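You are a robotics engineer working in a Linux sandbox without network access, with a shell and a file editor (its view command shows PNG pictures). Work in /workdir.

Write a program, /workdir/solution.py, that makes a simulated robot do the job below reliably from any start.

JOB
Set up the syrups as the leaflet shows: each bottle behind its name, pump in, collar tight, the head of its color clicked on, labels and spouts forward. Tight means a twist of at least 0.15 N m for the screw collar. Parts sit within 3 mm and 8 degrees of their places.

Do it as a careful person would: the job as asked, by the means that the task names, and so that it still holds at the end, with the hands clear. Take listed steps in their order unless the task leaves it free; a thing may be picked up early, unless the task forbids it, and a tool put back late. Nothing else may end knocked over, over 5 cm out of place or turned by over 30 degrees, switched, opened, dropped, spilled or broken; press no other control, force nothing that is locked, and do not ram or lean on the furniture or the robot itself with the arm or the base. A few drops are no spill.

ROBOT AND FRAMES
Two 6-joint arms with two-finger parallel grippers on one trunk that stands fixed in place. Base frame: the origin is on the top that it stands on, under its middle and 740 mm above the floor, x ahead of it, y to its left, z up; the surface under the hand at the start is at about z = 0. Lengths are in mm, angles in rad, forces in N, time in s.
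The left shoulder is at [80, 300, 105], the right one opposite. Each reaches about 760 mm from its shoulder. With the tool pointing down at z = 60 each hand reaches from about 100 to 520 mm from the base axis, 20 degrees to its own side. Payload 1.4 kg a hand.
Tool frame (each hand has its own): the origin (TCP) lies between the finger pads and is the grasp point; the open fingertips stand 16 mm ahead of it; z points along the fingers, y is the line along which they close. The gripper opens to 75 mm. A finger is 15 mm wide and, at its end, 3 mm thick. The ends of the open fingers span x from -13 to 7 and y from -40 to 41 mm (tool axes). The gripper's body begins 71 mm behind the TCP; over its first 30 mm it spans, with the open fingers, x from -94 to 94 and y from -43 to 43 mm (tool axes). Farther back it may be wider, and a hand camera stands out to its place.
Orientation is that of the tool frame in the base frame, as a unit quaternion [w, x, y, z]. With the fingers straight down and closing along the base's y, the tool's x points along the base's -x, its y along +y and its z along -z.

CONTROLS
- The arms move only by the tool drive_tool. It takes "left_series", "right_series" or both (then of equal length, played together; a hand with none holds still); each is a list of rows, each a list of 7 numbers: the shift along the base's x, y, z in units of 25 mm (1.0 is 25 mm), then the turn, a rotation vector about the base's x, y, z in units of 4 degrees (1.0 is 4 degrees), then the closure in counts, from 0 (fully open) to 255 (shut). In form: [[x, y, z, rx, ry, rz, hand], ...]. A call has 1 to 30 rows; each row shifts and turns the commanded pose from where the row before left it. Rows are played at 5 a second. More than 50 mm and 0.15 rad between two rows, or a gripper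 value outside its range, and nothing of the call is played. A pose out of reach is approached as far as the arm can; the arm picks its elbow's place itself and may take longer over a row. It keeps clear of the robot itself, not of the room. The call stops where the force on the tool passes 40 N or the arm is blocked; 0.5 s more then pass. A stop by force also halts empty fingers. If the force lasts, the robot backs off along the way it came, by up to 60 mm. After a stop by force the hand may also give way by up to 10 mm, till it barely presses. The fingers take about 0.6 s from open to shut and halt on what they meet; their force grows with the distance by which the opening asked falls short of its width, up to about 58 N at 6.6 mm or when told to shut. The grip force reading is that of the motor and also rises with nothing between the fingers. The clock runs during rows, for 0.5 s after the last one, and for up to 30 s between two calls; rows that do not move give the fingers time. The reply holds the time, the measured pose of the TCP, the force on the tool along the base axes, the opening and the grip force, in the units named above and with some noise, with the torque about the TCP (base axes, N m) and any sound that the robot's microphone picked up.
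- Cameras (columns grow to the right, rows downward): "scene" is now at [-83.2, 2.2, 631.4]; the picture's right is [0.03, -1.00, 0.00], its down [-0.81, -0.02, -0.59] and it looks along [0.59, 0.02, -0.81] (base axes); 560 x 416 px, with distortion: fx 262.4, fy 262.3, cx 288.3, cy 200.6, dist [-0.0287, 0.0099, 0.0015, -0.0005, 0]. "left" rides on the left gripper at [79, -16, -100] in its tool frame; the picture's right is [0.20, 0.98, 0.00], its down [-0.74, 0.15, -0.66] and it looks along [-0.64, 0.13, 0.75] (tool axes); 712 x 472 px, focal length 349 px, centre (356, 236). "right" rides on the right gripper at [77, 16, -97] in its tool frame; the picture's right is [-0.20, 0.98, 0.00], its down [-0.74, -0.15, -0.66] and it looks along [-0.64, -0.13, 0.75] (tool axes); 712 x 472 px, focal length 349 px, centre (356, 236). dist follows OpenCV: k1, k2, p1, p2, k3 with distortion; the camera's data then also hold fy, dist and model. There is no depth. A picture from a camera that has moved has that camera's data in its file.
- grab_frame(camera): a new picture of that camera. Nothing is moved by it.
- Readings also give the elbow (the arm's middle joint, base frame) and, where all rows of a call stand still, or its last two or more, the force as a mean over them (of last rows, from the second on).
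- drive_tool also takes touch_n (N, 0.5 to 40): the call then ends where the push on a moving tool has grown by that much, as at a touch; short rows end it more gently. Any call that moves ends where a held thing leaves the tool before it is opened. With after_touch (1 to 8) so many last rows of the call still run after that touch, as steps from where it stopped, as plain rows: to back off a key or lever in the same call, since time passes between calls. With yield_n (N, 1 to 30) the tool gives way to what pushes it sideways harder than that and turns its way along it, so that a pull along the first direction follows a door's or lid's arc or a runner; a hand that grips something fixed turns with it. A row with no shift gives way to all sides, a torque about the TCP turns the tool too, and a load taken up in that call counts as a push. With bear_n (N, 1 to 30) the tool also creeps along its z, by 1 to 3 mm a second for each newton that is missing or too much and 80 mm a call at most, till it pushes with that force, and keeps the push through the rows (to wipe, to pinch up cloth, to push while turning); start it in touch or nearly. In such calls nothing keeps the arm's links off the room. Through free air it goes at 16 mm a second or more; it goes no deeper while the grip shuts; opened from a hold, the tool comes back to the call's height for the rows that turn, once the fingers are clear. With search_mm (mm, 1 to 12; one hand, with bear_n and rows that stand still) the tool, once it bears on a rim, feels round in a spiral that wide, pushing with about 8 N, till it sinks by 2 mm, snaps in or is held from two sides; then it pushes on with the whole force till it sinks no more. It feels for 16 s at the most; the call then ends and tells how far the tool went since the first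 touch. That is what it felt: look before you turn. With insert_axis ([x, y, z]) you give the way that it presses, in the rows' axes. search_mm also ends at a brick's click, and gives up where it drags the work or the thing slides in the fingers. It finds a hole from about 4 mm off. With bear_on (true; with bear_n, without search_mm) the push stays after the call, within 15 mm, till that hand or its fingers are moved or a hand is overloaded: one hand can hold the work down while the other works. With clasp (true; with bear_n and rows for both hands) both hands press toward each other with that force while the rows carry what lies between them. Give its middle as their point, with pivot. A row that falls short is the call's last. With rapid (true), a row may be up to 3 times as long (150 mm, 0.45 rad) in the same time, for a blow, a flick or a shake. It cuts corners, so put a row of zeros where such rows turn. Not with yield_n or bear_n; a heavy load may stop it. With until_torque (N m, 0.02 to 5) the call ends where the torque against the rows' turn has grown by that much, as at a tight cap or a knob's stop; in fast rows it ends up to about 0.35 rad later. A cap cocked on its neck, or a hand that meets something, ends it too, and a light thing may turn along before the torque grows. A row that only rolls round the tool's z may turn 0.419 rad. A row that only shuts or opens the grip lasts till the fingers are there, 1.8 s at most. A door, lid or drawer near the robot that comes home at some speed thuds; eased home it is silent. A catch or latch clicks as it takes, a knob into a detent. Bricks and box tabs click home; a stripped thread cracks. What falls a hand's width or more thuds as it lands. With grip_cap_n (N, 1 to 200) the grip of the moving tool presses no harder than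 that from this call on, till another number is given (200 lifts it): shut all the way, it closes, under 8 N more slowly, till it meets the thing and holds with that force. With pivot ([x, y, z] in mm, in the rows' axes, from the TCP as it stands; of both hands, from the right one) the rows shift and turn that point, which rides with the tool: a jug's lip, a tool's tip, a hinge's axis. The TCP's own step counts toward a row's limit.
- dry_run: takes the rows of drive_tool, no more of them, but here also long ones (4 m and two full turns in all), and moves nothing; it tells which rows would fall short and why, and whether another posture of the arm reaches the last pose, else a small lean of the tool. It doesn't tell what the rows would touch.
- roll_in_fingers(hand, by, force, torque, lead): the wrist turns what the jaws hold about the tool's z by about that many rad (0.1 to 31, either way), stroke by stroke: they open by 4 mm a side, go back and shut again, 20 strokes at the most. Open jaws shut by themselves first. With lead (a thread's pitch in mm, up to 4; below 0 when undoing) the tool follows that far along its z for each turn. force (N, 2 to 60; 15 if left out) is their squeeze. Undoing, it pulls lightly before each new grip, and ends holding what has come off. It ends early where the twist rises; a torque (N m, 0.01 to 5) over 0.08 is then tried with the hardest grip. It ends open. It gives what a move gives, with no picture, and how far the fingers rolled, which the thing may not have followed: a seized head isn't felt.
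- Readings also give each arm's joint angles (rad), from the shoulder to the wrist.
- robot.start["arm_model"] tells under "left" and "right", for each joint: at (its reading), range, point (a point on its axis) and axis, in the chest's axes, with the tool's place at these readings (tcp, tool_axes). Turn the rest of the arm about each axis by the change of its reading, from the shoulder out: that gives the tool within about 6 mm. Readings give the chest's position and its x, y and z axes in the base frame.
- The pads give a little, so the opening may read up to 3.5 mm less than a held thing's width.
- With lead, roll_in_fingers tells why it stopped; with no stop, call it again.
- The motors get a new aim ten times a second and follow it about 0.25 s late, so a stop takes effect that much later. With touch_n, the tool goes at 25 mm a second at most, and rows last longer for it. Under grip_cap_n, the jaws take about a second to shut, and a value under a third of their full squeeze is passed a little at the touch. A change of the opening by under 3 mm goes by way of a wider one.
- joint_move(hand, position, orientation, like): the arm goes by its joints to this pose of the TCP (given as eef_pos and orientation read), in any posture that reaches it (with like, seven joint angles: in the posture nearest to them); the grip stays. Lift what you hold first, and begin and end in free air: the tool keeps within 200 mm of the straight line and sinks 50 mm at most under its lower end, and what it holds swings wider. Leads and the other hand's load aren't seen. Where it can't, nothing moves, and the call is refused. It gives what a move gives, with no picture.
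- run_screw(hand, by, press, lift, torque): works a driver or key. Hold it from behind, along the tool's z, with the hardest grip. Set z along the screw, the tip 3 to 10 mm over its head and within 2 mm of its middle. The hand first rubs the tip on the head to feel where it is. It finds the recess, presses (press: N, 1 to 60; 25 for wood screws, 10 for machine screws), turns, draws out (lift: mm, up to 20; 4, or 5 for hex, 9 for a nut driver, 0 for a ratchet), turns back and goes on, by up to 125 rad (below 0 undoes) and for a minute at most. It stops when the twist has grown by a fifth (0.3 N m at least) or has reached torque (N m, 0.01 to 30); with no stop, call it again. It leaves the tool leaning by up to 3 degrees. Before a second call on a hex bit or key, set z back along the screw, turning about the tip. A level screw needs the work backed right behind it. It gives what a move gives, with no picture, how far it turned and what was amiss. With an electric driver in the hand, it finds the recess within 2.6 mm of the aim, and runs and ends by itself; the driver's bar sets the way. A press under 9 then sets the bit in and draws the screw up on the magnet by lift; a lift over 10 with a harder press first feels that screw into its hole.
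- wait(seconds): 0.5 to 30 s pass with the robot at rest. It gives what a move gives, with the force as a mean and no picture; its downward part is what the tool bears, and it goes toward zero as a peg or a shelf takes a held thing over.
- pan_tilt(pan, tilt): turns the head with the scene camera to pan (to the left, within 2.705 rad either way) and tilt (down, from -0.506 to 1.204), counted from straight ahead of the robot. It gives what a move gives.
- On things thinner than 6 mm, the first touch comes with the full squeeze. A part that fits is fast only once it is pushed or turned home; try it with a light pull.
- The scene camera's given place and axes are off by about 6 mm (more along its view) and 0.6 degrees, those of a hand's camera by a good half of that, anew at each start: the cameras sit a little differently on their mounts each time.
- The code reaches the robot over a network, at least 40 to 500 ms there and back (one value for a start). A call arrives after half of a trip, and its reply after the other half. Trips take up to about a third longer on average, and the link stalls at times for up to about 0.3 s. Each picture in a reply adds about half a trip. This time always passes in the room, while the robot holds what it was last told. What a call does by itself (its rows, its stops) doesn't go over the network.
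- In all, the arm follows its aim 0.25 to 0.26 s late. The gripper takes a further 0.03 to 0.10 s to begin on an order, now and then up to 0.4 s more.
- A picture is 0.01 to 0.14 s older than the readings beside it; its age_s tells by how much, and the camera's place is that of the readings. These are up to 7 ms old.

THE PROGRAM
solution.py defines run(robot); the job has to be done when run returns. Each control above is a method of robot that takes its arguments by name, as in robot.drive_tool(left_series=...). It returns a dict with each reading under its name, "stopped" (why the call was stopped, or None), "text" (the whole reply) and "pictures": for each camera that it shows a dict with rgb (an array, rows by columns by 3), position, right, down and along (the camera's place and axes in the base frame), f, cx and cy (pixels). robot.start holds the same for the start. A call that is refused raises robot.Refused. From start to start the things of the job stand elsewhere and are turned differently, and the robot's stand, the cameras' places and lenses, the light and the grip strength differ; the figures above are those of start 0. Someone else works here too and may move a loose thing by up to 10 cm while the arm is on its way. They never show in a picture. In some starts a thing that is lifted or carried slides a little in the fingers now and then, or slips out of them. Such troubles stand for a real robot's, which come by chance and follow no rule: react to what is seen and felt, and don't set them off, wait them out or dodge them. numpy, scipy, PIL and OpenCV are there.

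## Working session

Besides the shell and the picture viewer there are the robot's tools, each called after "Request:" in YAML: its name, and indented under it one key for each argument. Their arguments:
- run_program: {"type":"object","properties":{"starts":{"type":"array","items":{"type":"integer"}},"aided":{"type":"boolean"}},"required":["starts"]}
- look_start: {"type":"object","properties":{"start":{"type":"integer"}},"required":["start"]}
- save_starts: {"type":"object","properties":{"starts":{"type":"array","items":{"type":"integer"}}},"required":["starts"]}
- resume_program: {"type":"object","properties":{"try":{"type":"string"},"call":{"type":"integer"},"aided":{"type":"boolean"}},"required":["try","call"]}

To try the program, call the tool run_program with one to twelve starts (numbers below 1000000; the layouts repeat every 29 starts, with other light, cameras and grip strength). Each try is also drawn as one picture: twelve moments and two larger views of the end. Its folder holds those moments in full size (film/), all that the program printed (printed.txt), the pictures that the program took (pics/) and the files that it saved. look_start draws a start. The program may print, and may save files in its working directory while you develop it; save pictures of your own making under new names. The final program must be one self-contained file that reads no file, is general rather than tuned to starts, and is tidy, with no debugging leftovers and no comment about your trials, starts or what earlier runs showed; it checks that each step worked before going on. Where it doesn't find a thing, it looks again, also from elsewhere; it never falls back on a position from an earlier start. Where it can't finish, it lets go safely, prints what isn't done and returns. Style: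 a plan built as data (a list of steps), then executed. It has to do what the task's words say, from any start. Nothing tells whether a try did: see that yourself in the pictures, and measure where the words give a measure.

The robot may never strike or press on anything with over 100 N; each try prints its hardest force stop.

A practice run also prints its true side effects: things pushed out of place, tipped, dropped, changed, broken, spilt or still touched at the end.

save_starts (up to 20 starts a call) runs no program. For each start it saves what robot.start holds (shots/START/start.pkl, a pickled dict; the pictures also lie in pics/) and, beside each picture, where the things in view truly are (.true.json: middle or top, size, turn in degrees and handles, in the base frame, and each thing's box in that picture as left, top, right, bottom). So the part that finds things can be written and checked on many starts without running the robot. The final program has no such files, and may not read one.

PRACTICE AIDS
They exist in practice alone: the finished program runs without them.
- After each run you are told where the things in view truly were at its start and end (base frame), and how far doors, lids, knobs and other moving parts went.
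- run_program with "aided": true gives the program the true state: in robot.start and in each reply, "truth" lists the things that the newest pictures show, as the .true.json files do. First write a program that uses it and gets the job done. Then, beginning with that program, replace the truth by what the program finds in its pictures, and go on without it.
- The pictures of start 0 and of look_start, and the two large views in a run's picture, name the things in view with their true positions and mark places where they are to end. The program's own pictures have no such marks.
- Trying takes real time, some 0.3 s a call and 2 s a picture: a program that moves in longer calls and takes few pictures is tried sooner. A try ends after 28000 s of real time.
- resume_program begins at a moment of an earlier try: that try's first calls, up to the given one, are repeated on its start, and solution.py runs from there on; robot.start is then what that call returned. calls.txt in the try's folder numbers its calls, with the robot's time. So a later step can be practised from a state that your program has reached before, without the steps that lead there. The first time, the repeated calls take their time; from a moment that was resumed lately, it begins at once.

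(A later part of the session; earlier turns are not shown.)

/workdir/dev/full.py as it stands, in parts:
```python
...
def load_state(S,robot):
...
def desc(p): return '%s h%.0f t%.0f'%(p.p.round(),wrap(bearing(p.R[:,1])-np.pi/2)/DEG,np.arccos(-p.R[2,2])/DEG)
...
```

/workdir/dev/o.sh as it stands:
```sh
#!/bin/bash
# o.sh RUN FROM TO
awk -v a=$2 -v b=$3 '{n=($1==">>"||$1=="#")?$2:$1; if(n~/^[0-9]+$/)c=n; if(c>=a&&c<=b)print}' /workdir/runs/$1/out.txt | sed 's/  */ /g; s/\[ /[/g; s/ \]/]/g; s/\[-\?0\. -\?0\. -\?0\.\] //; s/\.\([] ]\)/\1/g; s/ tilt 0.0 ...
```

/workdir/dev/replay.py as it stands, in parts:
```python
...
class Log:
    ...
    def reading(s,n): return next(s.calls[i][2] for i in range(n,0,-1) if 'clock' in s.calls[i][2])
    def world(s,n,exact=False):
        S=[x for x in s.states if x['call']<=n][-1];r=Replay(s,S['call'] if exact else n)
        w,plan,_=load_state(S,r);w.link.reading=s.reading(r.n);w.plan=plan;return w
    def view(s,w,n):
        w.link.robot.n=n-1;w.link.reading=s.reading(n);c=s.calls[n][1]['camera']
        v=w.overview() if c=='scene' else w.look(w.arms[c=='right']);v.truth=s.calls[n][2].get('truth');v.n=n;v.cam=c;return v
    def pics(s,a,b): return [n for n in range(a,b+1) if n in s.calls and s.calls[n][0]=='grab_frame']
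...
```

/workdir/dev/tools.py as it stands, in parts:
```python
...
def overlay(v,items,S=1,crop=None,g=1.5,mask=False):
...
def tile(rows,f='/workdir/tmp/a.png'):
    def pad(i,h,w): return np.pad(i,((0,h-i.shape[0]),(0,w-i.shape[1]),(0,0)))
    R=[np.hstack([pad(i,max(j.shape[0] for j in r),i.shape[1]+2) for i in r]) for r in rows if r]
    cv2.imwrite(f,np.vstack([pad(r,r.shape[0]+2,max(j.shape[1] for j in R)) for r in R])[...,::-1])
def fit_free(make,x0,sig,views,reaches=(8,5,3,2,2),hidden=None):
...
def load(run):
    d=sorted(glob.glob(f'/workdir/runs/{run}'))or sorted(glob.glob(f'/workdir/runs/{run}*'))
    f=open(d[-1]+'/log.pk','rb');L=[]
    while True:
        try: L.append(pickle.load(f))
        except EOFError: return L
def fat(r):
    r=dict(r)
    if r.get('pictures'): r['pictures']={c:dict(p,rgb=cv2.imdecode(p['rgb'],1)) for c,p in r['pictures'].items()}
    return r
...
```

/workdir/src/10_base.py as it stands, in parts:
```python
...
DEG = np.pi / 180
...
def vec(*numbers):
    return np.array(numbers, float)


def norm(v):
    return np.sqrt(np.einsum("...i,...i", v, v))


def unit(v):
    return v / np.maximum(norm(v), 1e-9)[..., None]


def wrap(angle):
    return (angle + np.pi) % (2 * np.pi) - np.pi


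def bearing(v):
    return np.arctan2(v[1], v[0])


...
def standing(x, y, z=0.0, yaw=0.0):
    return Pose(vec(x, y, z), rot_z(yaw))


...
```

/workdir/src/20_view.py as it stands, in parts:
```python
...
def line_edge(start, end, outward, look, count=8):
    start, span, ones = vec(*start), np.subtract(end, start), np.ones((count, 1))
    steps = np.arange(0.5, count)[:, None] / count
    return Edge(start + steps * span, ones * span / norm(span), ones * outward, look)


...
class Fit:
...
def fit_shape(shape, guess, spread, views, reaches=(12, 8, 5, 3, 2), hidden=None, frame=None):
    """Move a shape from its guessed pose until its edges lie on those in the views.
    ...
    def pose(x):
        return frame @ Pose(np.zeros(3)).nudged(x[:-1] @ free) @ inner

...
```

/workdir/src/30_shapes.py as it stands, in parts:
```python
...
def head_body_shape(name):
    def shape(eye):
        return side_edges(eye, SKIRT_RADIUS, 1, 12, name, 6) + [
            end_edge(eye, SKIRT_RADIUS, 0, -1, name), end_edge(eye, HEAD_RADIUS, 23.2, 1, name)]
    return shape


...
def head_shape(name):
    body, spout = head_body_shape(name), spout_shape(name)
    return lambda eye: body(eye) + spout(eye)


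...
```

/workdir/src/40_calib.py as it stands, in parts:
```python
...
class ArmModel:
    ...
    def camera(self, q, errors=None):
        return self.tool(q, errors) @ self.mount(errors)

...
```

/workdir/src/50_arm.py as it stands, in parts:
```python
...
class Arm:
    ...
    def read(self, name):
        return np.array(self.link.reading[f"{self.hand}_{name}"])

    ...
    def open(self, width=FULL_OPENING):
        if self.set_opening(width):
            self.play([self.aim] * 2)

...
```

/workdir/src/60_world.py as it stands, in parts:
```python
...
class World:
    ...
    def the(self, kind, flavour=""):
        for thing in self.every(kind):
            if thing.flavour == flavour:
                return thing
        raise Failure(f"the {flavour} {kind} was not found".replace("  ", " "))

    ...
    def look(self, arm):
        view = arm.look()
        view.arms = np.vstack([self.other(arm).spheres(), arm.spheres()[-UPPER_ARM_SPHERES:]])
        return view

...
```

```bash
cd /workdir && dev/o.sh 022_start20 866 935 | head -70; python - <<'E'
exec(open('/workdir/dev/replay.py').read())
L=Log('022_start20')
for n in (871,918): print(re.findall('.*out of reach.*',L.calls[n][2]['text']))
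E
```

```text
 866 swing right [278 -80 183] h86 t39 w 35.0 lag [-1.4 0.6 0.6] [-0.1 0.2 0.7] [3.5 0.7 2.9] [0.0, -0.06, 0.08]
 867 swing right [277 -79 182] h74 t39 w 35.0 lag [-1.8 0.8 0.1] [-0.1 0.1 0.5] [3 0.3 4.9] [-0.07, 0.01, 0.1]
 868 swing right [276 -79 182] h62 t39 w 35.0 lag [-1.5 0.6 0.1] [-0.2 -0 0.9] [4.1 1.6 2.3] [0.02, -0.02, 0.21]
 869 swing right [276 -79 183] h51 t39 w 34.4 lag [-1.1 1 0.2] [-0.7 -0.4 1.4] [2.3 1.7 1.7] [-0.13, 0.0, 0.26]
 870 swing right [276 -78 183] h40 t39 w 34.0 lag [-0.4 1.3 0.2] [-0.8 -0.7 2.3] [0.9 -2.6 -3.6] [0.13, -0.13, 0.53]
 # 871 ["right hand out of reach, approached as far as the arm can: row 1 (row 1: the arm can't take that pose from this posture; short by 0.0 mm and 0.052 rad)"]
 871 swing right [276 -78 182] h41 t39 w 48.9 lag [-4.2 2.5 0.2] [-0.2 -1.1 -55.9] [-0.3 0 -0.2] [0.03, 0.0, 0.0]
 873 swing right [275 -78 182] h38 t39 w 33.9 lag [-6.1 2.9 -0.5] [-0.7 -1.5 -53.4] [-0.9 -4.1 0.4] [0.14, 0.19, 0.67]
 874 swing right [277 -81 182] h40 t39 w 49.1 lag [-5.5 -0 -0.6] [-0.6 -1 -56.5] [1.1 2.2 1.9] [-0.04, 0.02, -0.01]
 879 over seat collar -2.2 [err [-5 5 0] yaw -4/83]
Done: screw the mint collar tight.
>> 879 t=1304 cpu=212 wall=3289 screw the raspberry collar tight
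 880 twist plan None
 880 twist plan ('left', '[277 5 182] h-22 t39', -80, '[277 3 117] h16 t90')
 880 close_on lavender head left [180 -11 22] h13 t23
 883 confirm lavender head [1.2 0.1 0.3] [0 0 -0.8] [err [-4.7 4.3 0.3] yaw -8/-7]
 887 confirm lavender head [1.2 -0.2 0.5] [0 0 -0.7] [err [-3.4 4.2 0.5] yaw -9/-7]
 891 closed 24.5 [-0 -0.9 0.4] [0.1 0 -0.1]
 897 aim right True dist 284 off 75 elev 15
 899 hold lavender head [1.1 -1.5 0.5] [0.1 -0.9 0.4] pres [[0.49, 0.61], [0.76, 0.8]] [err [-3.2 4.7 -1.5] tilt 0.6/1.0 yaw 0/1]
 902 hold lavender head [0.6 0.1 0.3] [0.4 -1.3 -2.1] pres [[0.47, 0.61], [0.78, 0.8]] [err [-3.2 5 -1.3] tilt 1.7/1.0 yaw -2/1]
 903 lower from [0.7 0.1 22.2] [0.2 -0.8 -0.8] left [367 401 43] h21 t22
 913 lowered -1.9 [0.6 0.4 -1.9] [-0 -0.1 0.1] lag [1.3 -0.6 4.8] [-0.2 -0.4 0.2] [-2.3 -1.1 13.8]
 916 twist plan ('left', '[277 5 182] h-22 t39', -80, '[277 3 117] h16 t90')
 # 918 ['right hand out of reach, approached as far as the arm can: row 13 (row 13: joint 6 at its end (1 is at the shoulder); short by 5.0 mm and 0.017 rad)']
 919 confirm raspberry bottle [4.5 -3.1 0.5] [err [-0.6 1.8 0] yaw -2/-1]
Could not screw the raspberry collar tight: something holds the right hand back.
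>> 920 t=1369 cpu=222 wall=3386 screw the lemon collar tight
 921 twist plan ('right', '[278 82 182] h82 t39', -60, '[278 86 102] h-80 t83')
 924 confirm lemon bottle [0.9 -2.1 1.1] [err [-5.3 1.9 0.6] yaw 1/-1]
 931 confirm lemon bottle [2 -2 1.6] [err [-4.2 2 1.1] yaw 1/0]
Could not screw the lemon collar tight: something holds the right hand back.
>> 934 t=1394 cpu=226 wall=3438 screw the raspberry collar tight
 935 twist plan ('left', '[277 5 182] h-22 t39', -80, '[277 3 117] h16 t90')
["right hand out of reach, approached as far as the arm can: row 1 (row 1: the arm can't take that pose from this posture; short by 0.0 mm and 0.052 rad)"]
['right hand out of reach, approached as far as the arm can: row 13 (row 13: joint 6 at its end (1 is at the shoulder); short by 5.0 mm and 0.017 rad)']
```

```bash
cd /workdir && for n in 20 41 33; do echo "== $n"; awk '/label back to the front/{f=1} f' runs/022_start$n/out.txt | grep -E "^>>.*(label back|see that)|front|over seat .* head|close_on|Could" | sed 's/  */ /g; s/\[err[^]]*\]//; s/tilt [0-9./]*//; s/t=.*wall=[0-9]*//' | grep -v Done | cut -c1-100 | paste -sd'|' | sed 's/>>/\n>>/g' | cut -c1-1500; done
```

```text
== 20

>> 1089  bring the lavender label back to the front| 1093 front lavender bottle -40.5 doubt 70   yaw -40/-3]| 1093 close_on collar right [ 277. -156. 180.] h10 t39| 1110 front lavender bottle 41.5 doubt 4   yaw 41/37]| 1110 close_on collar right [ 278. -158. 180.] h62 t39| 1125 front lavender bottle -2.5 doubt 1   yaw -3/-4]|
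>> 1125  bring the mint label back to the front| 1129 front mint bottle -1.0 doubt 2   yaw -1/-3]|
>> 1129  bring the raspberry label back to the front| 1133 front raspberry bottle -1.5 doubt 5   yaw -2/-1]|
>> 1133  bring the lemon label back to the front| 1137 front lemon bottle -1.0 doubt 2   yaw -1/-2]| 1138 close_on lavender head left [368. 401. 22.] h-40 t47| 1204 over seat lavender head 3.4   yaw 0/18]| 1205 close_on mint head right [ 328. -440. 22.] h10 t47| 1246 over seat mint head 0.5   yaw 0/0]| 1247 close_on raspberry head left [109. 59. 22.] h-33 t31| 1293 over seat raspberry head 1.1   yaw 0/0]| 1294 close_on lemon head left [368. 280. 22.] h-10 t47| 1334 over seat lemon head 0.5   yaw 0/6]|
>> 1334  see that the lavender spout and label face forward| 1337 front lavender bottle -1.5 doubt 1   yaw -1/-4]| 1341 front lavender head 18.0 doubt 0   yaw 18/18]| 1341 over seat lavender head -0.1   yaw 18/18]| 1341 close_on lavender head right [ 277. -157. 225.] h38 t39| 1360 front lavender bottle -19.5 doubt 1   yaw -19/-21]| 1360 close_on collar right [ 277. -156. 180.] h-9 t31| 1378 front lavender bottle -2.0 doubt 1   yaw -2/-1]| 1381 front lavender head 13.2 doubt 0   yaw 13/19]| 1381 over seat lavender head 1.8   yaw 13/19]| 1381 close_on lavender head right [ 277. -157. 225.] h33 t39| 1397 front lavender bottle -13.0 doubt 1   yaw -13/-10]| 1397 close_on collar right [ 277. -156. 180.] h-3 t31| 1413 front lavender bottle 0.5 doubt 0   yaw 0/3]| 1416 front lavender head 12.3 doubt 0   yaw 12/19]| 1416 over seat lavender head 2.1   yaw 12/19]| 1416 close_on lavender head right [ 277. -157. 225.] h32 t39| 1430 front lavender bottle -5.0 doubt 1   yaw -5/-3]| 1430 close_on collar right [ 277. -156. 180.] h5 t31| 1446 front lavender bottle 1.5 doubt 0   yaw 1/2]|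 1449 front lavender head 2.4 doubt 0   yaw 2/12]| 1449 over seat lavender head 1.6   yaw 2/12]|
>> 1449  see that the mint spout and label face forward| 1452 front mint bottle -3.5 doubt 2   yaw -4/-3]| 1456 front mint head 156.0 doubt 0   yaw 156/0]| 1456 over seat mint head 0.2   yaw 156/0]| 1456 close_on mint head left [277. -76. 225.] h-14 t47| 1473 front mint bottle -20.5 doubt 2   yaw -21/-17]| 1473 close_on collar right [278. -78. 180.] h60 t31| 1491 front mint bottle -0.5 doubt 6   yaw -1/-3]| 1494 front mint head -62.6 doubt 0   yaw -63/-50]| 1494 over seat mint head 0.8   yaw -63/-50]| 1494 close_on mint head left [279. -74. 225.] h-93 t39| 1509 front mint bottle 22.5 doubt 2   yaw 22/24]| 1509 close_on collar right [277. -78. 180.] h43 t31| 1524 front mint bottle 4.5 doubt 4   yaw 4/3]| 1527 front mint head -11.4 doubt 0   yaw -11/-8]| 1527 over seat mint head 0.3   yaw -11/-8]| 1527 close_on mint head right [277. -76. 225.] h9 t47| 1545 front mint bottle 8.0 doubt 3   yaw 8/6]| 1545 close_on collar right [277. -77. 180.] h18 t31| 1562 front mint bottle -1.0 doubt 5   yaw -1/-2]| 1565 front mint head -8.8 doubt 0   yaw -9/-5]| 1565 over seat mint head -0.2   yaw -9/-5]| 1565 close_on mint head right [277. -76. 225.] h11 t47| 1581 front mint bottle 4.5 doubt 4   yaw 4/2]| 1584 front mint head 1.8 doubt 0   yaw 2/4]| 1584 over seat mint head 0.2   yaw 2/4]|
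>> 1584  see that the raspberry spout and label face forward| 1587 front raspberry bottle 3.5 doubt 5   yaw 3/0]| 1591 front raspberry head -0.3 doubt 0   yaw -0/0]| 1591 over seat raspberry head 1.2   yaw -0/0]|
>> 1591  see that the lemon spout and label face forward| 1594 front lemon bottle 1.5 doubt 2   yaw 1/-1]| 1598 front lemon head 4.9 doubt 0   yaw 5/6]| 1598 over seat lemon head 0.1   yaw 5/6]| 1598 close_on lemon head left [277. 84. 225.] h-15 t47| 1614 front lemon bottle -3.0 doubt 2   yaw -3/-5]| 1618 front lemon head 1.2 doubt 0   yaw 1/2]| 1618 over seat lemon head -0.6   yaw 1/2]
== 41

>> 1002  bring the lavender label back to the front| 1008 front lavender bottle -0.5 doubt 2   yaw -1/-2]|
>> 1008  bring the mint label back to the front| 1012 front mint bottle -2.0 doubt 4   yaw -2/-2]|
>> 1012  bring the raspberry label back to the front| 1016 front raspberry bottle -2.5 doubt 5   yaw -3/1]|
>> 1016  bring the lemon label back to the front| 1020 front lemon bottle 1.0 doubt 1   yaw 1/-2]| 1021 close_on lavender head left [368. 241. 22.] h-30 t47| 1060 over seat lavender head -0.2   yaw 0/1]| 1061 close_on mint head right [ 178. -137. 22.] h32 t39|Could not click the mint head on: the right arm stopped: stopped in row 8 (right hand): the force on| 1068 close_on raspberry head left [155. 131. 22.] h-25 t39|Could not click the raspberry head on: things have been moved.| 1072 close_on lemon head left [368. 320. 22.] h-10 t39| 1107 over seat lemon head -0.1   yaw -0/-1]| 1108 close_on mint head right [ 179. -137. 22.] h31 t39|Could not click the mint head on: the right arm stopped: stopped in row 8 (right hand): the force on| 1115 close_on raspberry head right [162. 193. 22.] h25 t39| 1159 over seat raspberry head 2.7   yaw -1/-24]| 1160 close_on mint head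 right [ 179. -136. 22.] h31 t39|Could not click the mint head on: the right arm stopped: stopped in row 8 (right hand): the force on| 1167 close_on mint head right [ 180. -136. 22.] h30 t39|Could not click the mint head on: the right arm stopped: stopped in row 8 (right hand): the force on| 1173 close_on mint head right [ 180. -136. 22.] h31 t39|Could not click the mint head on: the right arm stopped: stopped in row 8 (right hand): the force on|
>> 1178  see that the lavender spout and label face forward| 1183 front lavender bottle 2.5 doubt 2   yaw 3/-1]| 1187 front lavender head 7.1 doubt 0   yaw 7/1]| 1187 over seat lavender head 1.2   yaw 7/1]| 1187 close_on lavender head right [ 278. -108. 225.] h27 t39| 1203 front lavender bottle -10.0 doubt 1   yaw -10/-7]| 1203 close_on collar right [ 277. -108. 180.] h10 t23| 1221 front lavender bottle 0.5 doubt 4   yaw 0/2]| 1225 front lavender head -1.9 doubt 0   yaw -2/4]| 1225 over seat lavender head 0.6   yaw -2/4]|
>> 1225  see that the mint spout and label face forward|Could not see that the mint spout and label face forward: the mint bottle has no head.|
>> 1226  see that the raspberry spout and label face forward| 1230 front raspberry bottle -5.0 doubt 5   yaw -5/-1]| 1234 front raspberry head -21.9 doubt 0   yaw -22/-24]| 1234 over seat raspberry head -1.1   yaw -22/-24]| 1234 close_on raspberry head left [279. 55. 225.] h-52 t39| 1251 front raspberry bottle 14.5 doubt 2   yaw 15/19]| 1251 close_on collar right [278. 51. 180.] h44 t31| 1266 front raspberry bottle 6.5 doubt 2   yaw 7/6]| 1266 close_on collar right [278. 51. 180.] h36 t31| 1281 front raspberry bottle 0.5 doubt 2   yaw 0/1]| 1285 front raspberry head 10.0 doubt 0   yaw 10/2]| 1285 over seat raspberry head 0.4   yaw 10/2]| 1285 close_on raspberry head left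 [278. 53. 225.] h-10 t47| 1302 front raspberry bottle -10.0 doubt 5   yaw -10/-5]| 1302 close_on collar left [278. 54. 180.] h-30 t31| 1316 front raspberry bottle 3.5 doubt 2   yaw 4/5]| 1320 front raspberry head 12.8 doubt 0   yaw 13/2]| 1320 over seat raspberry head 0.1   yaw 13/2]| 1320 close_on raspberry head left [278. 53. 225.] h-7 t47| 1337 front raspberry bottle -2.0 doubt 3   yaw -2/2]| 1341 front raspberry head -1.4 doubt 0   yaw -1/-10]| 1341 over seat raspberry head 0.2   yaw -1/-10]|
>> 1341  see that the lemon spout and label face forward| 1345 front lemon bottle -1.5 doubt 1   yaw -1/-3]| 1349 front lemon head 6.8 doubt 0   yaw 7/-1]| 1349 over seat lemon head 0.4   yaw 7/-1]| 1349 close_on lemon head left [279. 133. 225.] h-13 t47| 1368 front lemon bottle -7.5 doubt 1   yaw -8/-9]| 1368 close_on collar left [278. 134. 180.] h-27 t31| 1382 front lemon bottle -1.0 doubt 1   yaw -1/-1]| 1385 front lemon head 6.2 doubt 0   yaw 6/-1]| 1385 over seat lemon head 2.8   yaw 6/-1]| 1385 close_on lemon head left [279. 133. 225.] h-14 t47| 1413 front lemon bottle -2.5 doubt 1   yaw -3/0]| 1416 front lemon head 8.2 doubt 0   yaw 8/0]| 1416 over seat lemon head 0.2   yaw 8/0]| 1416 close_on lemon head left [279. 133. 225.] h-12 t47| 1433 front lemon bottle -7.5 doubt 1   yaw -8/-8]| 1433 close_on collar left [278. 134. 180.] h-27 t31| 1446 front lemon bottle -0.5 doubt 0   yaw -1/-1]| 1449 front lemon head 6.1 doubt 0   yaw 6/-1]| 1449 over seat lemon head 0.3   yaw 6/-1]| 1449 close_on lemon head left [279. 133. 225.] h-14 t47| 1466 front lemon bottle -3.5 doubt 1   yaw -4/-4]| 1469 front lemon head 6.4 doubt 0   yaw 6/-7]| 1469 over seat lemon head 2.6   yaw 6/-7]| 1469 close_on lemon head left [279. 133. 225.] h-14 t47|Could not see that the lemon spout and label face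 forward: the head does not come to sit right.|
>> 1497  see that the mint spout and label face forward|Could not see that the mint spout and label face forward: the mint bottle has no head.|
>> 1498  see that the lemon spout and label face forward| 1502 front lemon bottle -3.5 doubt 1   yaw -4/-5]| 1505 front lemon head 2.4 doubt 0   yaw 2/-7]| 1505 over seat lemon head 0.4   yaw 2/-7]|
>> 1505  see that the mint spout and label face forward|Could not see that the mint spout and label face forward: the mint bottle has no head.|
>> 1506  see that the mint spout and label face forward|Could not see that the mint spout and label face forward: the mint bottle has no head.|
>> 1507  see that the mint spout and label face forward|Could not see that the mint spout and label face forward: the mint bottle has no head.
== 33

>> 1012  bring the lavender label back to the front| 1016 front lavender bottle -1.0 doubt 1   yaw -1/-3]|
>> 1016  bring the mint label back to the front| 1018 front mint bottle 11.5 doubt 2   yaw 11/-2]| 1018 close_on collar left [271. 19. 180.] h-38 t31| 1033 front mint bottle -12.5 doubt 2   yaw -13/-13]| 1033 close_on collar left [272. 20. 180.] h-63 t31| 1049 front mint bottle 3.0 doubt 4   yaw 3/-1]| 1049 close_on collar left [271. 19. 180.] h-47 t31| 1063 front mint bottle -2.5 doubt 2   yaw -3/-4]|
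>> 1063  bring the raspberry label back to the front| 1066 front raspberry bottle 1.5 doubt 4   yaw 1/2]|
>> 1066  bring the lemon label back to the front| 1070 front lemon bottle 2.0 doubt 1   yaw 2/-3]| 1071 close_on lavender head left [368. 361. 22.] h-20 t47| 1109 over seat lavender head 0.4   yaw 0/1]| 1110 close_on mint head right [132. -93. 22.] h31 t39| 1152 over seat mint head -0.9   yaw -0/4]| 1153 close_on raspberry head right [158. 176. 22.] h5 t39|Could not click the raspberry head on: something holds the right hand back.| 1158 close_on lemon head left [368. 280. 22.] h-10 t39| 1193 over seat lemon head 0.5   yaw -0/0]| 1194 close_on raspberry head right [159. 176. 22.] h5 t39|Could not click the raspberry head on: something holds the right hand back.| 1200 close_on raspberry head right [158. 176. 22.] h5 t39|Could not click the raspberry head on: something holds the right hand back.| 1204 close_on raspberry head right [158. 176. 22.] h5 t39|Could not click the raspberry head on: something holds the right hand back.| 1207 close_on raspberry head right [158. 176. 22.] h5 t39|Could not click the raspberry head on: something holds the right hand back.|
>> 1210  see that the lavender spout and label face forward| 1215 front lavender bottle -44.5 doubt 43   yaw -44/-3]| 1215 close_on collar left [272. -60. 180.] h-75 t31|Could not see that the lavender spout and label face forward: the right arm stopped: out of reach.|
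>> 1218  see that the mint spout and label face forward| 1222 front mint bottle -7.0 doubt 1   yaw -7/-3]| 1222 close_on collar left [271. 19. 180.] h-27 t31|Could not see that the mint spout and label face forward: something holds the left hand back.|
>> 1227  see that the raspberry spout and label face forward|Could not see that the raspberry spout and label face forward: the raspberry bottle has no head.|
>> 1228  see that the lemon spout and label face forward|Could not see that the lemon spout and label face forward: the right arm stopped: out of reach.|
>> 1233  see that the lavender spout and label face forward| 1237 front lavender bottle -0.5 doubt 2   yaw -0/-3]| 1241 front lavender head 2.9 doubt 0   yaw 3/1]| 1241 over seat lavender head -2.3   yaw 3/1]|
>> 1241  see that the mint spout and label face forward| 1244 front mint bottle 2.0 doubt 2   yaw 2/-3]| 1248 front mint head 4.8 doubt 0   yaw 5/4]| 1248 over seat mint head 0.5   yaw 5/4]| 1248 close_on mint head left [271. 18. 225.] h-15 t47|Could not see that the mint spout and label face forward: something holds the left hand back.|
>> 1252  see that the raspberry spout and label face forward|Could not see that the raspberry spout and label face forward: the raspberry bottle has no head.|
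>> 1253  see that the lemon spout and label face forward| 1258 front lemon bottle -2.5 doubt 2   yaw -3/-6]| 1262 front lemon head 1.9 doubt 0   yaw 2/-1]| 1262 over seat lemon head -0.1   yaw 2/-1]|
>> 1262  see that the mint spout and label face forward| 1265 front mint bottle 5.5 doubt 2   yaw 5/-3]| 1265 close_on collar right [271. 16. 180.] h26 t31| 1282 front mint bottle -8.5 doubt 2   yaw -9/-9]| 1282 close_on collar left [271. 19. 180.] h-29 t31|Could not see that the mint spout and label face forward: something holds the left hand back.|
>> 1287  see that the raspberry spout and label face forward|Could not see that the raspberry spout and label face forward: the raspberry bottle has no head.|
>> 1288  see that the mint spout and label face forward| 1292 front mint bottle -5.5 doubt 2   yaw -6/-9]| 1292 close_on collar left [271. 18. 180.] h-26 t31|Could not see that the mint spout and label face forward: something holds the left hand back.|
>> 1297  see that the raspberry spout and label face forward|Could not see that the raspberry spout and label face forward: the raspberry bottle has no head.|
>> 1298  see that the mint spout and label face forward| 1302 front mint bottle -7.5 doubt 2   yaw -8/-10]| 1302 close_on collar left [271. 19. 180.] h-28 t31| 1315 front mint bottle 1.0 doubt 2   yaw 1/-3]| 1319 front mint head 5.2 doubt 0   yaw 5/4]| 1319 over seat mint head -0.5   yaw 5/4]| 1319 close_on mint head left [271. 18. 225.] h-15 t47| 1335 front mint bottle -7.5 doubt 2   yaw -8/-7]| 1335 close_on collar left [271. 19. 180.] h-28 t31| 1349 front mint bottle -1.0 doubt 2   yaw -1/0]| 1353 front mint head 7.2 doubt 0   yaw 7/6]| 1353 over seat mint head -0.3   yaw 7/6]| 1353 close_on mint head right [271. 16. 225.] h27 t47| 1373 front mint bottle -1.0 doubt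 3   yaw -1/-7]| 1377 front mint head 1.7 doubt 0   yaw 2/-2]| 1377 over seat mint head 0.1   yaw 2/-2]|
>> 1377  see that the raspberry spout and label face forward|Could not see that the raspberry spout and label face forward: the raspberry bottle has no head.
```

```bash
cd /workdir && cat > tmp/sp.py <<'E'
exec(open('/workdir/dev/replay.py').read())
rows=[]
for run,n,fl in ((20,1449,'lavender'),(20,1456,'mint'),(41,1285,'raspberry'),(41,1349,'lemon')):
    L=Log('022_start%d'%run);w=L.world(n);V=[L.view(w,k) for k in L.pics(n-3,n)][-2:];h=w.the('head',fl)
    tr=[t for v in V for t in v.truth if 'head' in t['name']];t=min(tr,key=lambda t:norm(h.pose.p-t['centre']))
    h.pose=standing(*h.pose.p,(t['yaw']+90)*DEG)
    print([(v.n,v.cam,v.camera.p.round(),desc(v.tool)) for v in V],h.pose.p.round())
    rows.append([cv2.resize(overlay(v,[(h.shape,h.pose)],1),None,fx=.6,fy=.6,interpolation=cv2.INTER_AREA) for v in V]+[overlay(v,[(h.shape,h.pose)],2,(70,70)) for v in V])
tile(rows)
E
rm -f tmp/a.png; python tmp/sp.py
```

```text
[(1447, 'left', array([ 68.,  33., 210.]), '[160. -53. 172.] h-52 t35'), (1449, 'right', array([ 145., -291.,  182.]), '[ 230. -202.  211.] h52 t65')] [ 279. -156.  203.]
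[(1454, 'left', array([ 99., -22., 230.]), '[225. -63. 225.] h-26 t50'), (1456, 'right', array([  64., -292.,  253.]), '[ 152. -202.  249.] h52 t50')] [279. -76. 203.]
[(1283, 'left', array([ 83., 171., 130.]), '[185. 111. 158.] h-39 t65'), (1285, 'right', array([116., -40., 233.]), '[229.  27. 228.] h39 t50')] [280.  53. 203.]
[(1347, 'left', array([144., 262., 183.]), '[228. 180. 211.] h-52 t65'), (1349, 'right', array([ 81.,  16., 133.]), '[191.  81. 163.] h39 t65')] [281. 133. 203.]
```

View /workdir/tmp/a.png

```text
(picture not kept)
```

```bash
cd /workdir && cat src/20_view.py | sed -n 95,275p; sed -n '/^def head_body_shape/,/^def rack_shape/p' src/30_shapes.py; sed -n 1,30p src/30_shapes.py
```

```text
        (rows, columns, _), (x, y) = self.rgb.shape, np.moveaxis(pixels, -1, 0)
        inside = (x > 2) & (x < columns - 3) & (y > 2) & (y < rows - 3)
        return inside & (self.sample("open", pixels) > 0.5)


# ------------------------------------------------------------ edge fitting

@dataclass
class Edge:
    """Points along an expected edge, with its direction and the way out of the surface.

    look names the map in which the inner side stands out, or is "any" or "ridge".
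    With " on syrup" after it, the outer side may have much the same colour."""
    points: np.ndarray
    along: np.ndarray
    outward: np.ndarray
    look: str


def line_edge(start, end, outward, look, count=8):
    start, span, ones = vec(*start), np.subtract(end, start), np.ones((count, 1))
    steps = np.arange(0.5, count)[:, None] / count
    return Edge(start + steps * span, ones * span / norm(span), ones * outward, look)


def arc_edge(radius, z, first, last, look, outward=None, count=14):
    """An arc about the z axis; the way out is away from the axis unless it is given."""
    angles = first + np.arange(0.5, count) / count * (last - first)
    radial = np.array([np.cos(angles), np.sin(angles), 0 * angles]).T
    out = radial if outward is None else np.ones((count, 1)) * outward
    return Edge(radius * radial + z * UP, radial[:, [1, 0, 2]] * (-1, 1, 1), out, look)


def facing(eye, radius):
    """The range of angles over which a cylinder about the z axis faces the eye."""
    half = np.arccos(min(radius / max(np.hypot(eye[0], eye[1]), 1e-6), 0.99))
    return bearing(eye) - half, bearing(eye) + half


def side_edges(eye, radius, low, high, look, count=8, top_radius=None):
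    return [line_edge(radius * toward(a) + low * UP, (top_radius or radius) * toward(a) + high * UP,
                      toward(a), look, count) for a in facing(eye, radius)]


def end_edge(eye, radius, z, sign, look, count=14):
    """The outline of a cylinder's top (sign 1) or bottom (sign -1)."""
    first, last = facing(eye, radius)
    if (eye[2] - z) * sign > 0:
        first, last = last, first + 2 * np.pi
    return arc_edge(radius, z, first, last, look, sign * UP, count)


def placed(edges, pose):
    return [Edge(pose(e.points), e.along @ pose.R.T, e.outward @ pose.R.T, e.look) for e in edges]


def joined_shape(things, frame):
    """One rigid shape of several things, in a given frame."""
    parts = [(thing.shape, frame.inverse() @ thing.pose) for thing in things]
    return lambda eye: [e for shape, pose in parts for e in placed(shape(pose.inverse()(eye)), pose)]


def shape_pixels(view, shape, pose, camera=None):
    eye = pose.inverse()((camera or view.camera).p)
    return view.project(pose(np.vstack([e.points for e in shape(eye)])), camera)


def drawn_edges(view, shape, pose):
    """A shape's edge points, their pixels, the way out across the edge in the picture, their looks."""
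    edges = shape(pose.inverse()(view.camera.p))
    points, along, outward = (np.vstack([getattr(e, k) for e in edges])
                              for k in ("points", "along", "outward"))
    pixels, ahead, outside = view.project(pose([points, points + 0.1 * along, points + 0.1 * unit(outward)]))
    across = unit(ahead - pixels)[:, ::-1] * (1, -1)
    across *= np.where((across * (outside - pixels)).sum(1) < 0, -1, 1)[:, None]
    return pose(points), pixels, across, np.concatenate([[e.look] * len(e.points) for e in edges])


def match_edges(view, shape, pose, reach, hidden=None):
    """Search across each expected edge point for the picture's edge.

    Gives the pixels found, the directions searched, how clear each find is (0 to 1),
    and which points were in sight."""
    points, pixels, across, looks = drawn_edges(view, shape, pose)
    offsets = np.arange(-reach - 3, reach + 3.1, 0.5)
    track = pixels[:, None] + offsets[:, None] * across[:, None]
    colour = view.sample("smooth", track)
    shown = view.shows(track)

    def ahead(values, steps):
        return np.roll(values, -steps, 1)

    change = norm(ahead(colour, 1) - ahead(colour, -1))
    gate = np.ones_like(change)
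    for look in set(looks) - {"any"}:
        rows = looks == look
        if look == "ridge":
            grey = colour[rows].mean(2)
            change[rows] = np.maximum(2 * grey - ahead(grey, 4) - ahead(grey, -4), 0)
            gate[rows] = ramp(grey - np.maximum(ahead(grey, 5), ahead(grey, -5)), 0, 4)
        else:
            like = view.sample(look.split()[0], track[rows])
            gate[rows] = ahead(like, -5) * (1 - (0.5 if "syrup" in look else 0.85) * ahead(like, 5))
    clear = gate * change / np.sqrt(colour.mean(2) + 20) * ahead(shown, 3) * ahead(shown, -3)
    peak = (change >= ahead(change, 1)) & (change > ahead(change, -1)) & (abs(offsets) <= reach)
    score = np.sqrt(clear) * peak * np.exp(-0.7 * (offsets / reach) ** 2)
    rows, best = np.arange(len(points)), np.clip(score.argmax(1), 1, len(offsets) - 2)
    before, at, after = (change[rows, best + k] for k in (-1, 0, 1))
    fine = np.clip(0.25 * (after - before) / np.maximum(2 * at - before - after, 1e-6), -0.3, 0.3)
    in_sight = shown[:, len(offsets) // 2]
    if hidden is not None:
        in_sight = in_sight & ~hidden(view, points)
    weight = ramp(clear[rows, best], 0.15, 0.7) * peak[rows, best] * in_sight
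    return pixels + (offsets[best] + fine)[:, None] * across, across, weight, in_sight


@dataclass
class Fit:
    pose: Pose
    support: float      # the share of the edge points in sight that met an edge
    worth: float        # their number, each weighed by how clearly and closely it did


def fit_shape(shape, guess, spread, views, reaches=(12, 8, 5, 3, 2), hidden=None, frame=None):
    """Move a shape from its guessed pose until its edges lie on those in the views.

    spread: how far the guess may be off along the frame's axes (mm) and about them (degrees).
    Blur may swell or shrink an outline, so that is fitted as well."""
    spread = vec(*spread) * vec(1, 1, 1, DEG, DEG, DEG)
    free = np.eye(6)[spread > 0] * spread
    frame = frame or Pose(guess.p)
    inner = frame.inverse() @ guess

    def pose(x):
        return frame @ Pose(np.zeros(3)).nudged(x[:-1] @ free) @ inner

    def misses(x):
        pixels = np.vstack([shape_pixels(v, shape, pose(x)) for v in views])
        return ((pixels - found) * across).sum(1) + 0.6 * x[-1]

    x = np.zeros(len(free) + 1)
    for reach in reaches:
        found, across, weight, in_sight = (np.concatenate(part) for part in zip(
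            *[match_edges(v, shape, pose(x), reach, hidden) for v in views]))
        miss = misses(x)
        slope = np.array([(misses(x + 1e-3 * e) - miss) / 1e-3 for e in np.eye(len(x))]).T
        for scale in np.geomspace(reach, max(0.15 * reach, 0.6), 5):
            w = weight / (1 + (miss / scale) ** 2) ** 2
            step = -np.linalg.solve(slope.T * w @ slope + np.eye(len(x)), slope.T @ (w * miss) + x)
            x, miss = x + step, miss + slope @ step
    met = int(((abs(miss) < 1.5) & (weight > 0.1)).sum())
    return Fit(pose(x), met / max(in_sight.sum(), 1), (weight / (1 + miss ** 2)).sum())


def edge_evidence(view, shape, pose, slack, hidden, shifts=np.zeros((1, 3))):
    """For each shift of a shape: how many of its points have an edge within slack mm,
    and how many are in sight, as shares of all its points."""
    points, _, across, looks = drawn_edges(view, shape, pose)
    keep = np.flatnonzero(looks != "ridge")
    keep = keep[::len(keep) // 24] if len(shifts) > 1 else keep
    points, looks = points[keep], looks[keep]
    width = np.maximum(slack * view.focal[0] / norm(points - view.camera.p), 2.0)
    step = (across[keep] * width[:, None])[:, None]
    pixels = view.project(points[:, None] + shifts)
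    seen = view.shows(pixels - step) & view.shows(pixels + step)
    if seen.any():
        seen &= ~(hidden(view, points.mean(0) + shifts) if len(shifts) > 1 else hidden(view, points)[:, None])
    evidence = np.zeros(seen.shape)
    for look in set(looks[seen.any(1)]):
        at, out = pixels[looks == look], step[looks == look]
        if look == "any":
            along = out[..., ::-1] * (1, -1)
            inner, outer, before, after = view.sample("smooth", [at - out, at + out, at - along, at + along])
            contrast = (norm(outer - inner) - 1.5 * norm(after - before)) / np.sqrt(inner.mean(2) + 20)
            evidence[looks == look] = ramp(contrast, 0.3, 1.5)
        else:
            inner, outer = view.sample(look.split()[0], [at - out, at + out])
            evidence[looks == look] = np.maximum(inner - outer * (0.2 if "syrup" in look else 1), 0)
    return (evidence * seen).mean(0), seen.mean(0)


def head_body_shape(name):
    def shape(eye):
        return side_edges(eye, SKIRT_RADIUS, 1, 12, name, 6) + [
            end_edge(eye, SKIRT_RADIUS, 0, -1, name), end_edge(eye, HEAD_RADIUS, 23.2, 1, name)]
    return shape


def spout_shape(name):
    def shape(eye):
        root, tip = vec(-17, 0, 18.6), vec(-35, 0, 18.1)
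        side = unit(np.cross(tip - root, eye - root))
        return [line_edge(root + 3 * out, tip + 3 * out, out, name) for out in (side, -side)]
    return shape


def head_shape(name):
    body, spout = head_body_shape(name), spout_shape(name)
    return lambda eye: body(eye) + spout(eye)


def pump_shape(eye):
    parts = ((2.9, 3, 75, 14, None), (2.9, 77, 90, 4, 8.6), (8.6, 91, 122, 7, None),
             (6.85, 131, 146, 5, None), (3.9, 152, 168, 6, None))
    return [edge for radius, low, high, count, top_radius in parts
            for edge in side_edges(eye, radius, low, high, "any", count, top_radius)] + [
        end_edge(eye, 13.2, PUMP_FLANGE + 0.4, -1, "any"), end_edge(eye, 2.9, PUMP_LENGTH, 1, "any", 3)]


def stand_shape(eye):
    near = 1 if eye[0] > 0 else -1
    tray, shelf = near * TRAY_HALF, near * SHELF_HALF
    edges = [line_edge((x, -104, z), (x, 104, z), (x, 0, up), "any", 12) for x, z, up in (
        (tray, 0, -40), (-tray, 5, 40), (shelf, STAND_TOP - 4.3, -20), (-shelf, STAND_TOP, 20))]
    for side in (1, -1):
        outer, inner, out = side * STAND_HALF, side * (STAND_HALF - 5.3), (0, side, 0)
        far = outer if eye[1] * side > STAND_HALF else inner
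        edges += [line_edge((shelf, outer, STAND_TOP), (-shelf, outer, STAND_TOP), out, "any", 4),
                  line_edge((shelf, outer, 8), (shelf, outer, 128), out, "any"),
                  line_edge((shelf, inner, 8), (shelf, inner, 128), out, "any"),
                  line_edge((-shelf, far, 8), (-shelf, far, 105), out, "any")]
    return edges


def leaflet_shape(eye):
    half, depth, height = LEAFLET_HALF, LEAFLET_DEPTH, LEAFLET_HEIGHT
    return [line_edge((0, -half, 3), (0, half, 3), (-1, 0, -1), "any", 16),
            line_edge((depth, -half, height), (depth, half, height), UP, "any", 16)] + [
        line_edge((0, y, 3), (depth, y, height), (0, y, 0), "any", 14) for y in (half, -half)]


# ------------------------------------------------------------------ shapes
# Each thing's frame has its origin in the middle of its foot, z up, and x toward its back.

FLAVOURS = tuple(HUES)
CUP_SPACING, CUP_RADIUS, CUP_RIM, CUP_FLOOR = 80.0, 29.7, 44.0, 16.0
BOARD_FRONT, BOARD_BACK, BOARD_HALF, BOARD_TOP = -54.5, 38.0, 165.0, 14.0
TAG_FOOT, TAG_TOP, TAG_HALF = (-53.9, 16.4), (-35.1, 34.8), 36.0
BOTTLE_RADIUS, BOTTLE_HEIGHT, NECK_RADIUS = 26.0, 155.0, 14.0
SLEEVE, LABEL_HALF = (33.0, 97.0), 77.5 * DEG
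PUMP_FLANGE, PUMP_BOSS, PUMP_LENGTH = 126.0, 148.0, 170.0
STAND_TOP, STAND_HALF, SHELF_HALF, TRAY_HALF, PUMP_SPACING = 135.0, 110.3, 22.0, 39.0, 50.0
LEAFLET_HALF, LEAFLET_DEPTH, LEAFLET_HEIGHT = 210.0, 150.0, 264.0
COLLAR_RADIUS, COLLAR_HEIGHT = 17.8, 20.0
HEAD_RADIUS, SKIRT_RADIUS, HEAD_HEIGHT, SPOUT_LENGTH = 13.0, 10.6, 24.0, 41.0
PUMP_SEAT = BOTTLE_HEIGHT - PUMP_FLANGE     # the heights of the parts' feet over the bottle's
COLLAR_LOOSE, COLLAR_TIGHT, HEAD_SEAT = 148.0, 142.0, 187.0


def finger_shape(opening):
    outline = (((-17.6, 0.1, 2), (-48.1, 2.1, -32), (-1, 0, 1), 20),
               ((6.2, 7.7, -12), (6.2, 21.9, -46), (0, 1, 0), 16),
               ((6.0, 3.45, 12), (6.0, 6.25, -4), (0, 1, 0), 12),
               ((6.0, 0.8, 15.8), (6.0, 2.0, 15.8), (0, 0, 1), 3))
    half = vec(0, opening / 2, 0)
    edges = [line_edge((start + half) * side, (end + half) * side, out * side, "dark", count)
             for start, end, out, count in outline for side in (vec(1, 1, 1), vec(1, -1, 1))]
    return lambda eye: edges


def cup_offset(slot):
```

```bash
cd /workdir && sed -n 1,94p src/20_view.py | sed -n 20,94p; sed -n '/^def sleeve_shape/,/^def head_body/p' src/30_shapes.py; cat > tmp/fr_data.py <<'E'
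exec(open('/workdir/dev/replay.py').read())
D=[]
for run in sys.argv[2:]:
    L=Log(run)
    for line in open(f'runs/{run}/out.txt'):
        m=re.match(r'\s+(\d+) front (\w+) (head|bottle) (\S+) doubt (\d+)',line)
        if not m or int(m[1])<=L.states[0]['call']: continue
        n=int(m[1]);w=L.world(n-1);t=w.the(m[3],m[2])
        if not t.host or t.host in w.arms: continue
        ns=[]
        for k in range(n,n-8,-1):
            c,kw,r=L.calls[k]
            if c=='grab_frame' and kw['camera']!='scene':
                if any(L.calls[j][1]['camera']==kw['camera'] for j in ns) or ns and kw['camera']=='right': break
                ns.insert(0,k)
        if not ns: continue
        tr=[u for k in ns for u in L.calls[k][2]['truth'] if u['name'].endswith(m[3])]
        if not tr: continue
        u=min(tr,key=lambda u:norm((t.pose.p-u['centre'])[:2]))
        if norm((t.pose.p-u['centre'])[:2])>40: continue
        S=[x for x in L.states if x['call']<=n-1][-1]
        D.append(dict(run=run,n=n,kind=m[3],fl=m[2],old=float(m[4]),doubt=int(m[5]),true=wrap((u['yaw']+90)*DEG)/DEG,S=S,V=[(L.calls[k][1]['camera'],{a:b for a,b in L.calls[k][2].items() if a!='truth'},{a:b for a,b in L.reading(k).items() if a!='truth'}) for k in ns]))
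pickle.dump(D,open(sys.argv[1],'wb'));print(len(D),sum(d['kind']=='head' for d in D))
E
python tmp/fr_data.py tmp/fronts.pk $(cd runs; ls -d 022_* 020_*); ls -la tmp/fronts.pk
cat > tmp/fr.py <<'E'
exec(open('/workdir/dev/replay.py').read())
D=pickle.load(open('/workdir/tmp/fronts.pk','rb'))
class One:
    class Refused(Exception): pass
    def grab_frame(s,camera): return fat(s.r)
def case(d):
    o=One();w,_,_=load_state(d['S'],o);V=[]
    for c,r,rd in d['V']:
        o.r=r;w.link.reading=rd;V.append(w.look(w.arms[c=='right']))
    return w,w.the(d['kind'],d['fl']),V
E
```

```text
        self.focal = vec(picture["f"], picture.get("fy", picture["f"]))
        self.centre = vec(picture["cx"], picture["cy"]) - 0.5
        self.radial = np.asarray(picture.get("dist", (0, 0)), float)[:2]
        self.camera, self.tool, self.opening = camera, tool, opening
        self.arms = np.zeros((0, 4))    # spheres of the arms that may stand in the way
        self._maps = {}

    def _stretch(self, xy):
        if not self.radial.any():
            return 1.0
        r2 = np.minimum(norm(xy)[..., None] ** 2, 4.0)
        return 1 + self.radial[0] * r2 + self.radial[1] * r2 ** 2

    def project(self, points, camera=None):
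        camera = camera or self.camera
        local = (points - camera.p) @ camera.R
        xy = local[..., :2] / np.maximum(local[..., 2:], 1e-2)
        return xy * self._stretch(xy) * self.focal + self.centre

    def rays(self, pixels):
        seen = xy = (np.asarray(pixels, float) - self.centre) / self.focal
        for _ in range(4):
            xy = seen / self._stretch(xy)
        return unit(np.concatenate([xy, np.ones_like(xy[..., :1])], -1) @ self.camera.R.T)

    def at_height(self, pixels, z):
        rays = self.rays(pixels)
        return self.camera.p + rays * (z - self.camera.p[2]) / np.minimum(rays[..., 2:], -1e-3)

    def silhouette(self, pieces):
        """A mask of convex pieces, each given by its corners in the base frame."""
        mask = np.zeros(self.rgb.shape[:2], np.uint8)
        for corners in pieces:
            if ((corners - self.camera.p) @ self.camera.R[:, 2]).min() > 5:
                pixels = np.clip(self.project(corners), -5000, 5000).round().astype(np.int32)
                cv2.fillConvexPoly(mask, cv2.convexHull(pixels), 1)
        return mask

    def map(self, name):
        """A picture made from this one, packed into whole numbers: 255 times its values."""
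        if name not in self._maps:
            for each, values in self._make_maps(name):
                self._maps[each] = (255 * values + 0.5).astype(np.uint16 if each == "smooth" else np.uint8)
        return self._maps[name]

    def _make_maps(self, name):
        if name == "open":
            pieces = [(np.array(piece) + (0, self.opening / 2, 0)) * (1, side, 1)
                      for piece in FINGER_PIECES for side in (1, -1)] + [PALM_CORNERS]
            hand = self.silhouette([self.tool(piece) for piece in pieces if self.tool])
            yield name, 1 - cv2.dilate(hand, np.ones((5, 5), np.uint8))
            return
        smooth = cv2.GaussianBlur(self.rgb.astype(np.float32), (0, 0), 0.7)
        yield "smooth", smooth
        red, green, blue = cv2.split(smooth)
        value = np.maximum(np.maximum(red, green), blue)
        yield "dark", ramp(value / np.percentile(value[::4, ::4], 90), 0.55, 0.3)
        warm, fresh = np.log((red + 4) / (green + 4)) - 0.19, np.log((green + 4) / (blue + 4)) - 0.22
        strength, hue = np.hypot(warm, fresh), np.arctan2(fresh, warm)
        for flavour in HUES:
            off = abs(hue - HUES[flavour] * DEG)
            yield flavour, ramp(strength, *LEAST_COLOUR[flavour]) * ramp(off, 32 * DEG, 20 * DEG)

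    def sample(self, name, pixels):
        if name == "colour":
            return np.max([self.sample(flavour, pixels) for flavour in HUES], 0)
        pixels = np.asarray(pixels, np.float32)
        flat = np.clip(pixels.reshape(-1, 2), -10, 5000)
        grid = np.resize(flat, (len(flat) // 1000 + 1, 1000, 2))
        values = cv2.remap(self.map(name), grid, None, cv2.INTER_LINEAR)
        values = values.reshape((-1,) + values.shape[2:])[:len(flat)]
        return values.reshape(pixels.shape[:-1] + values.shape[1:]) * np.float32(1 / 255)

    def shows(self, pixels):
        """Which pixels lie inside the picture and are not hidden by the hand."""
def sleeve_shape(name):
    def shape(eye):
        front, (low, high) = facing(eye, BOTTLE_RADIUS), SLEEVE
        sides = ((low + 1, low + 8, name, 4), (low + 10, high - 14, "any", 8), (high - 12, high - 1, name, 5))
        return [edge for side in sides for edge in side_edges(eye, BOTTLE_RADIUS, *side)] + [
            arc_edge(BOTTLE_RADIUS, low, *front, name + " on syrup", -UP),
            arc_edge(BOTTLE_RADIUS, high, *front, name + " on syrup", UP)]
    return shape


def bottle_shape(name):
    sleeve = sleeve_shape(name)
    return lambda eye: (sleeve(eye) + side_edges(eye, 24.1, 99, 108, "any", 3)
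                        + [end_edge(eye, 23.8, 110, 1, "any", 10)] + side_edges(eye, 13.4, 135, 153, "any", 4))


def collar_shape(eye):
    return side_edges(eye, COLLAR_RADIUS, 2, 18, "dark", 6) + [
        end_edge(eye, 17.0, COLLAR_HEIGHT, 1, "dark", 18), end_edge(eye, 17.2, 0, -1, "dark", 18)]


def head_body_shape(name):
314 70
-rw-r--r-- 1 agent agent 264233306 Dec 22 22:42 tmp/fronts.pk
```

```bash
cd /workdir && cat > tmp/noz.py <<'E'
exec(open('/workdir/tmp/fr.py').read())
def tube(a,b,r,name,eye,count):
    a,b=vec(*a),vec(*b);side=unit(np.cross(b-a,eye-a));return [line_edge(a+r*o,b+r*o,o,name,count) for o in (side,-side)]
def mk(name,x):
    return lambda eye: head_shape(name)(eye)+tube((x[0],0,15),(x[1],0,10.5),x[2],name,eye,5)
R=[];T=[]
for d in D:
    if d['kind']!='head': continue
    w,h,V=case(d);g=standing(*h.pose.p,d['true']*DEG)
    for v in V:
        az=abs(wrap(bearing(g.p-v.camera.p)-g.yaw))/DEG
        if az<42: continue
        p=fit_shape(head_body_shape(h.flavour),g,(4,4,4,0,0,0),[v],(12,8,5,3,2)).pose
        if len(T)<12: T.append(overlay(v,[(mk(h.flavour,(-37.3,-38.8,2.9)),p)],3,(45,35)))
        import io,contextlib
        with contextlib.redirect_stdout(io.StringIO()): x=fit_free(lambda x:(mk(h.flavour,x),p),(-37.3,-38.8,2.9),(2,2,.5),[v],(4,3,2))
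        R.append(np.r_[az,x])
R=np.array(R);print(len(R),np.median(R,0),R.std(0));tile([T[:4],T[4:8],T[8:]])
E
rm -f tmp/a.png; python tmp/noz.py
```

```text
34 [ 45.72 -36.08 -38.16   2.95] [8.53 0.59 0.37 0.14]
```

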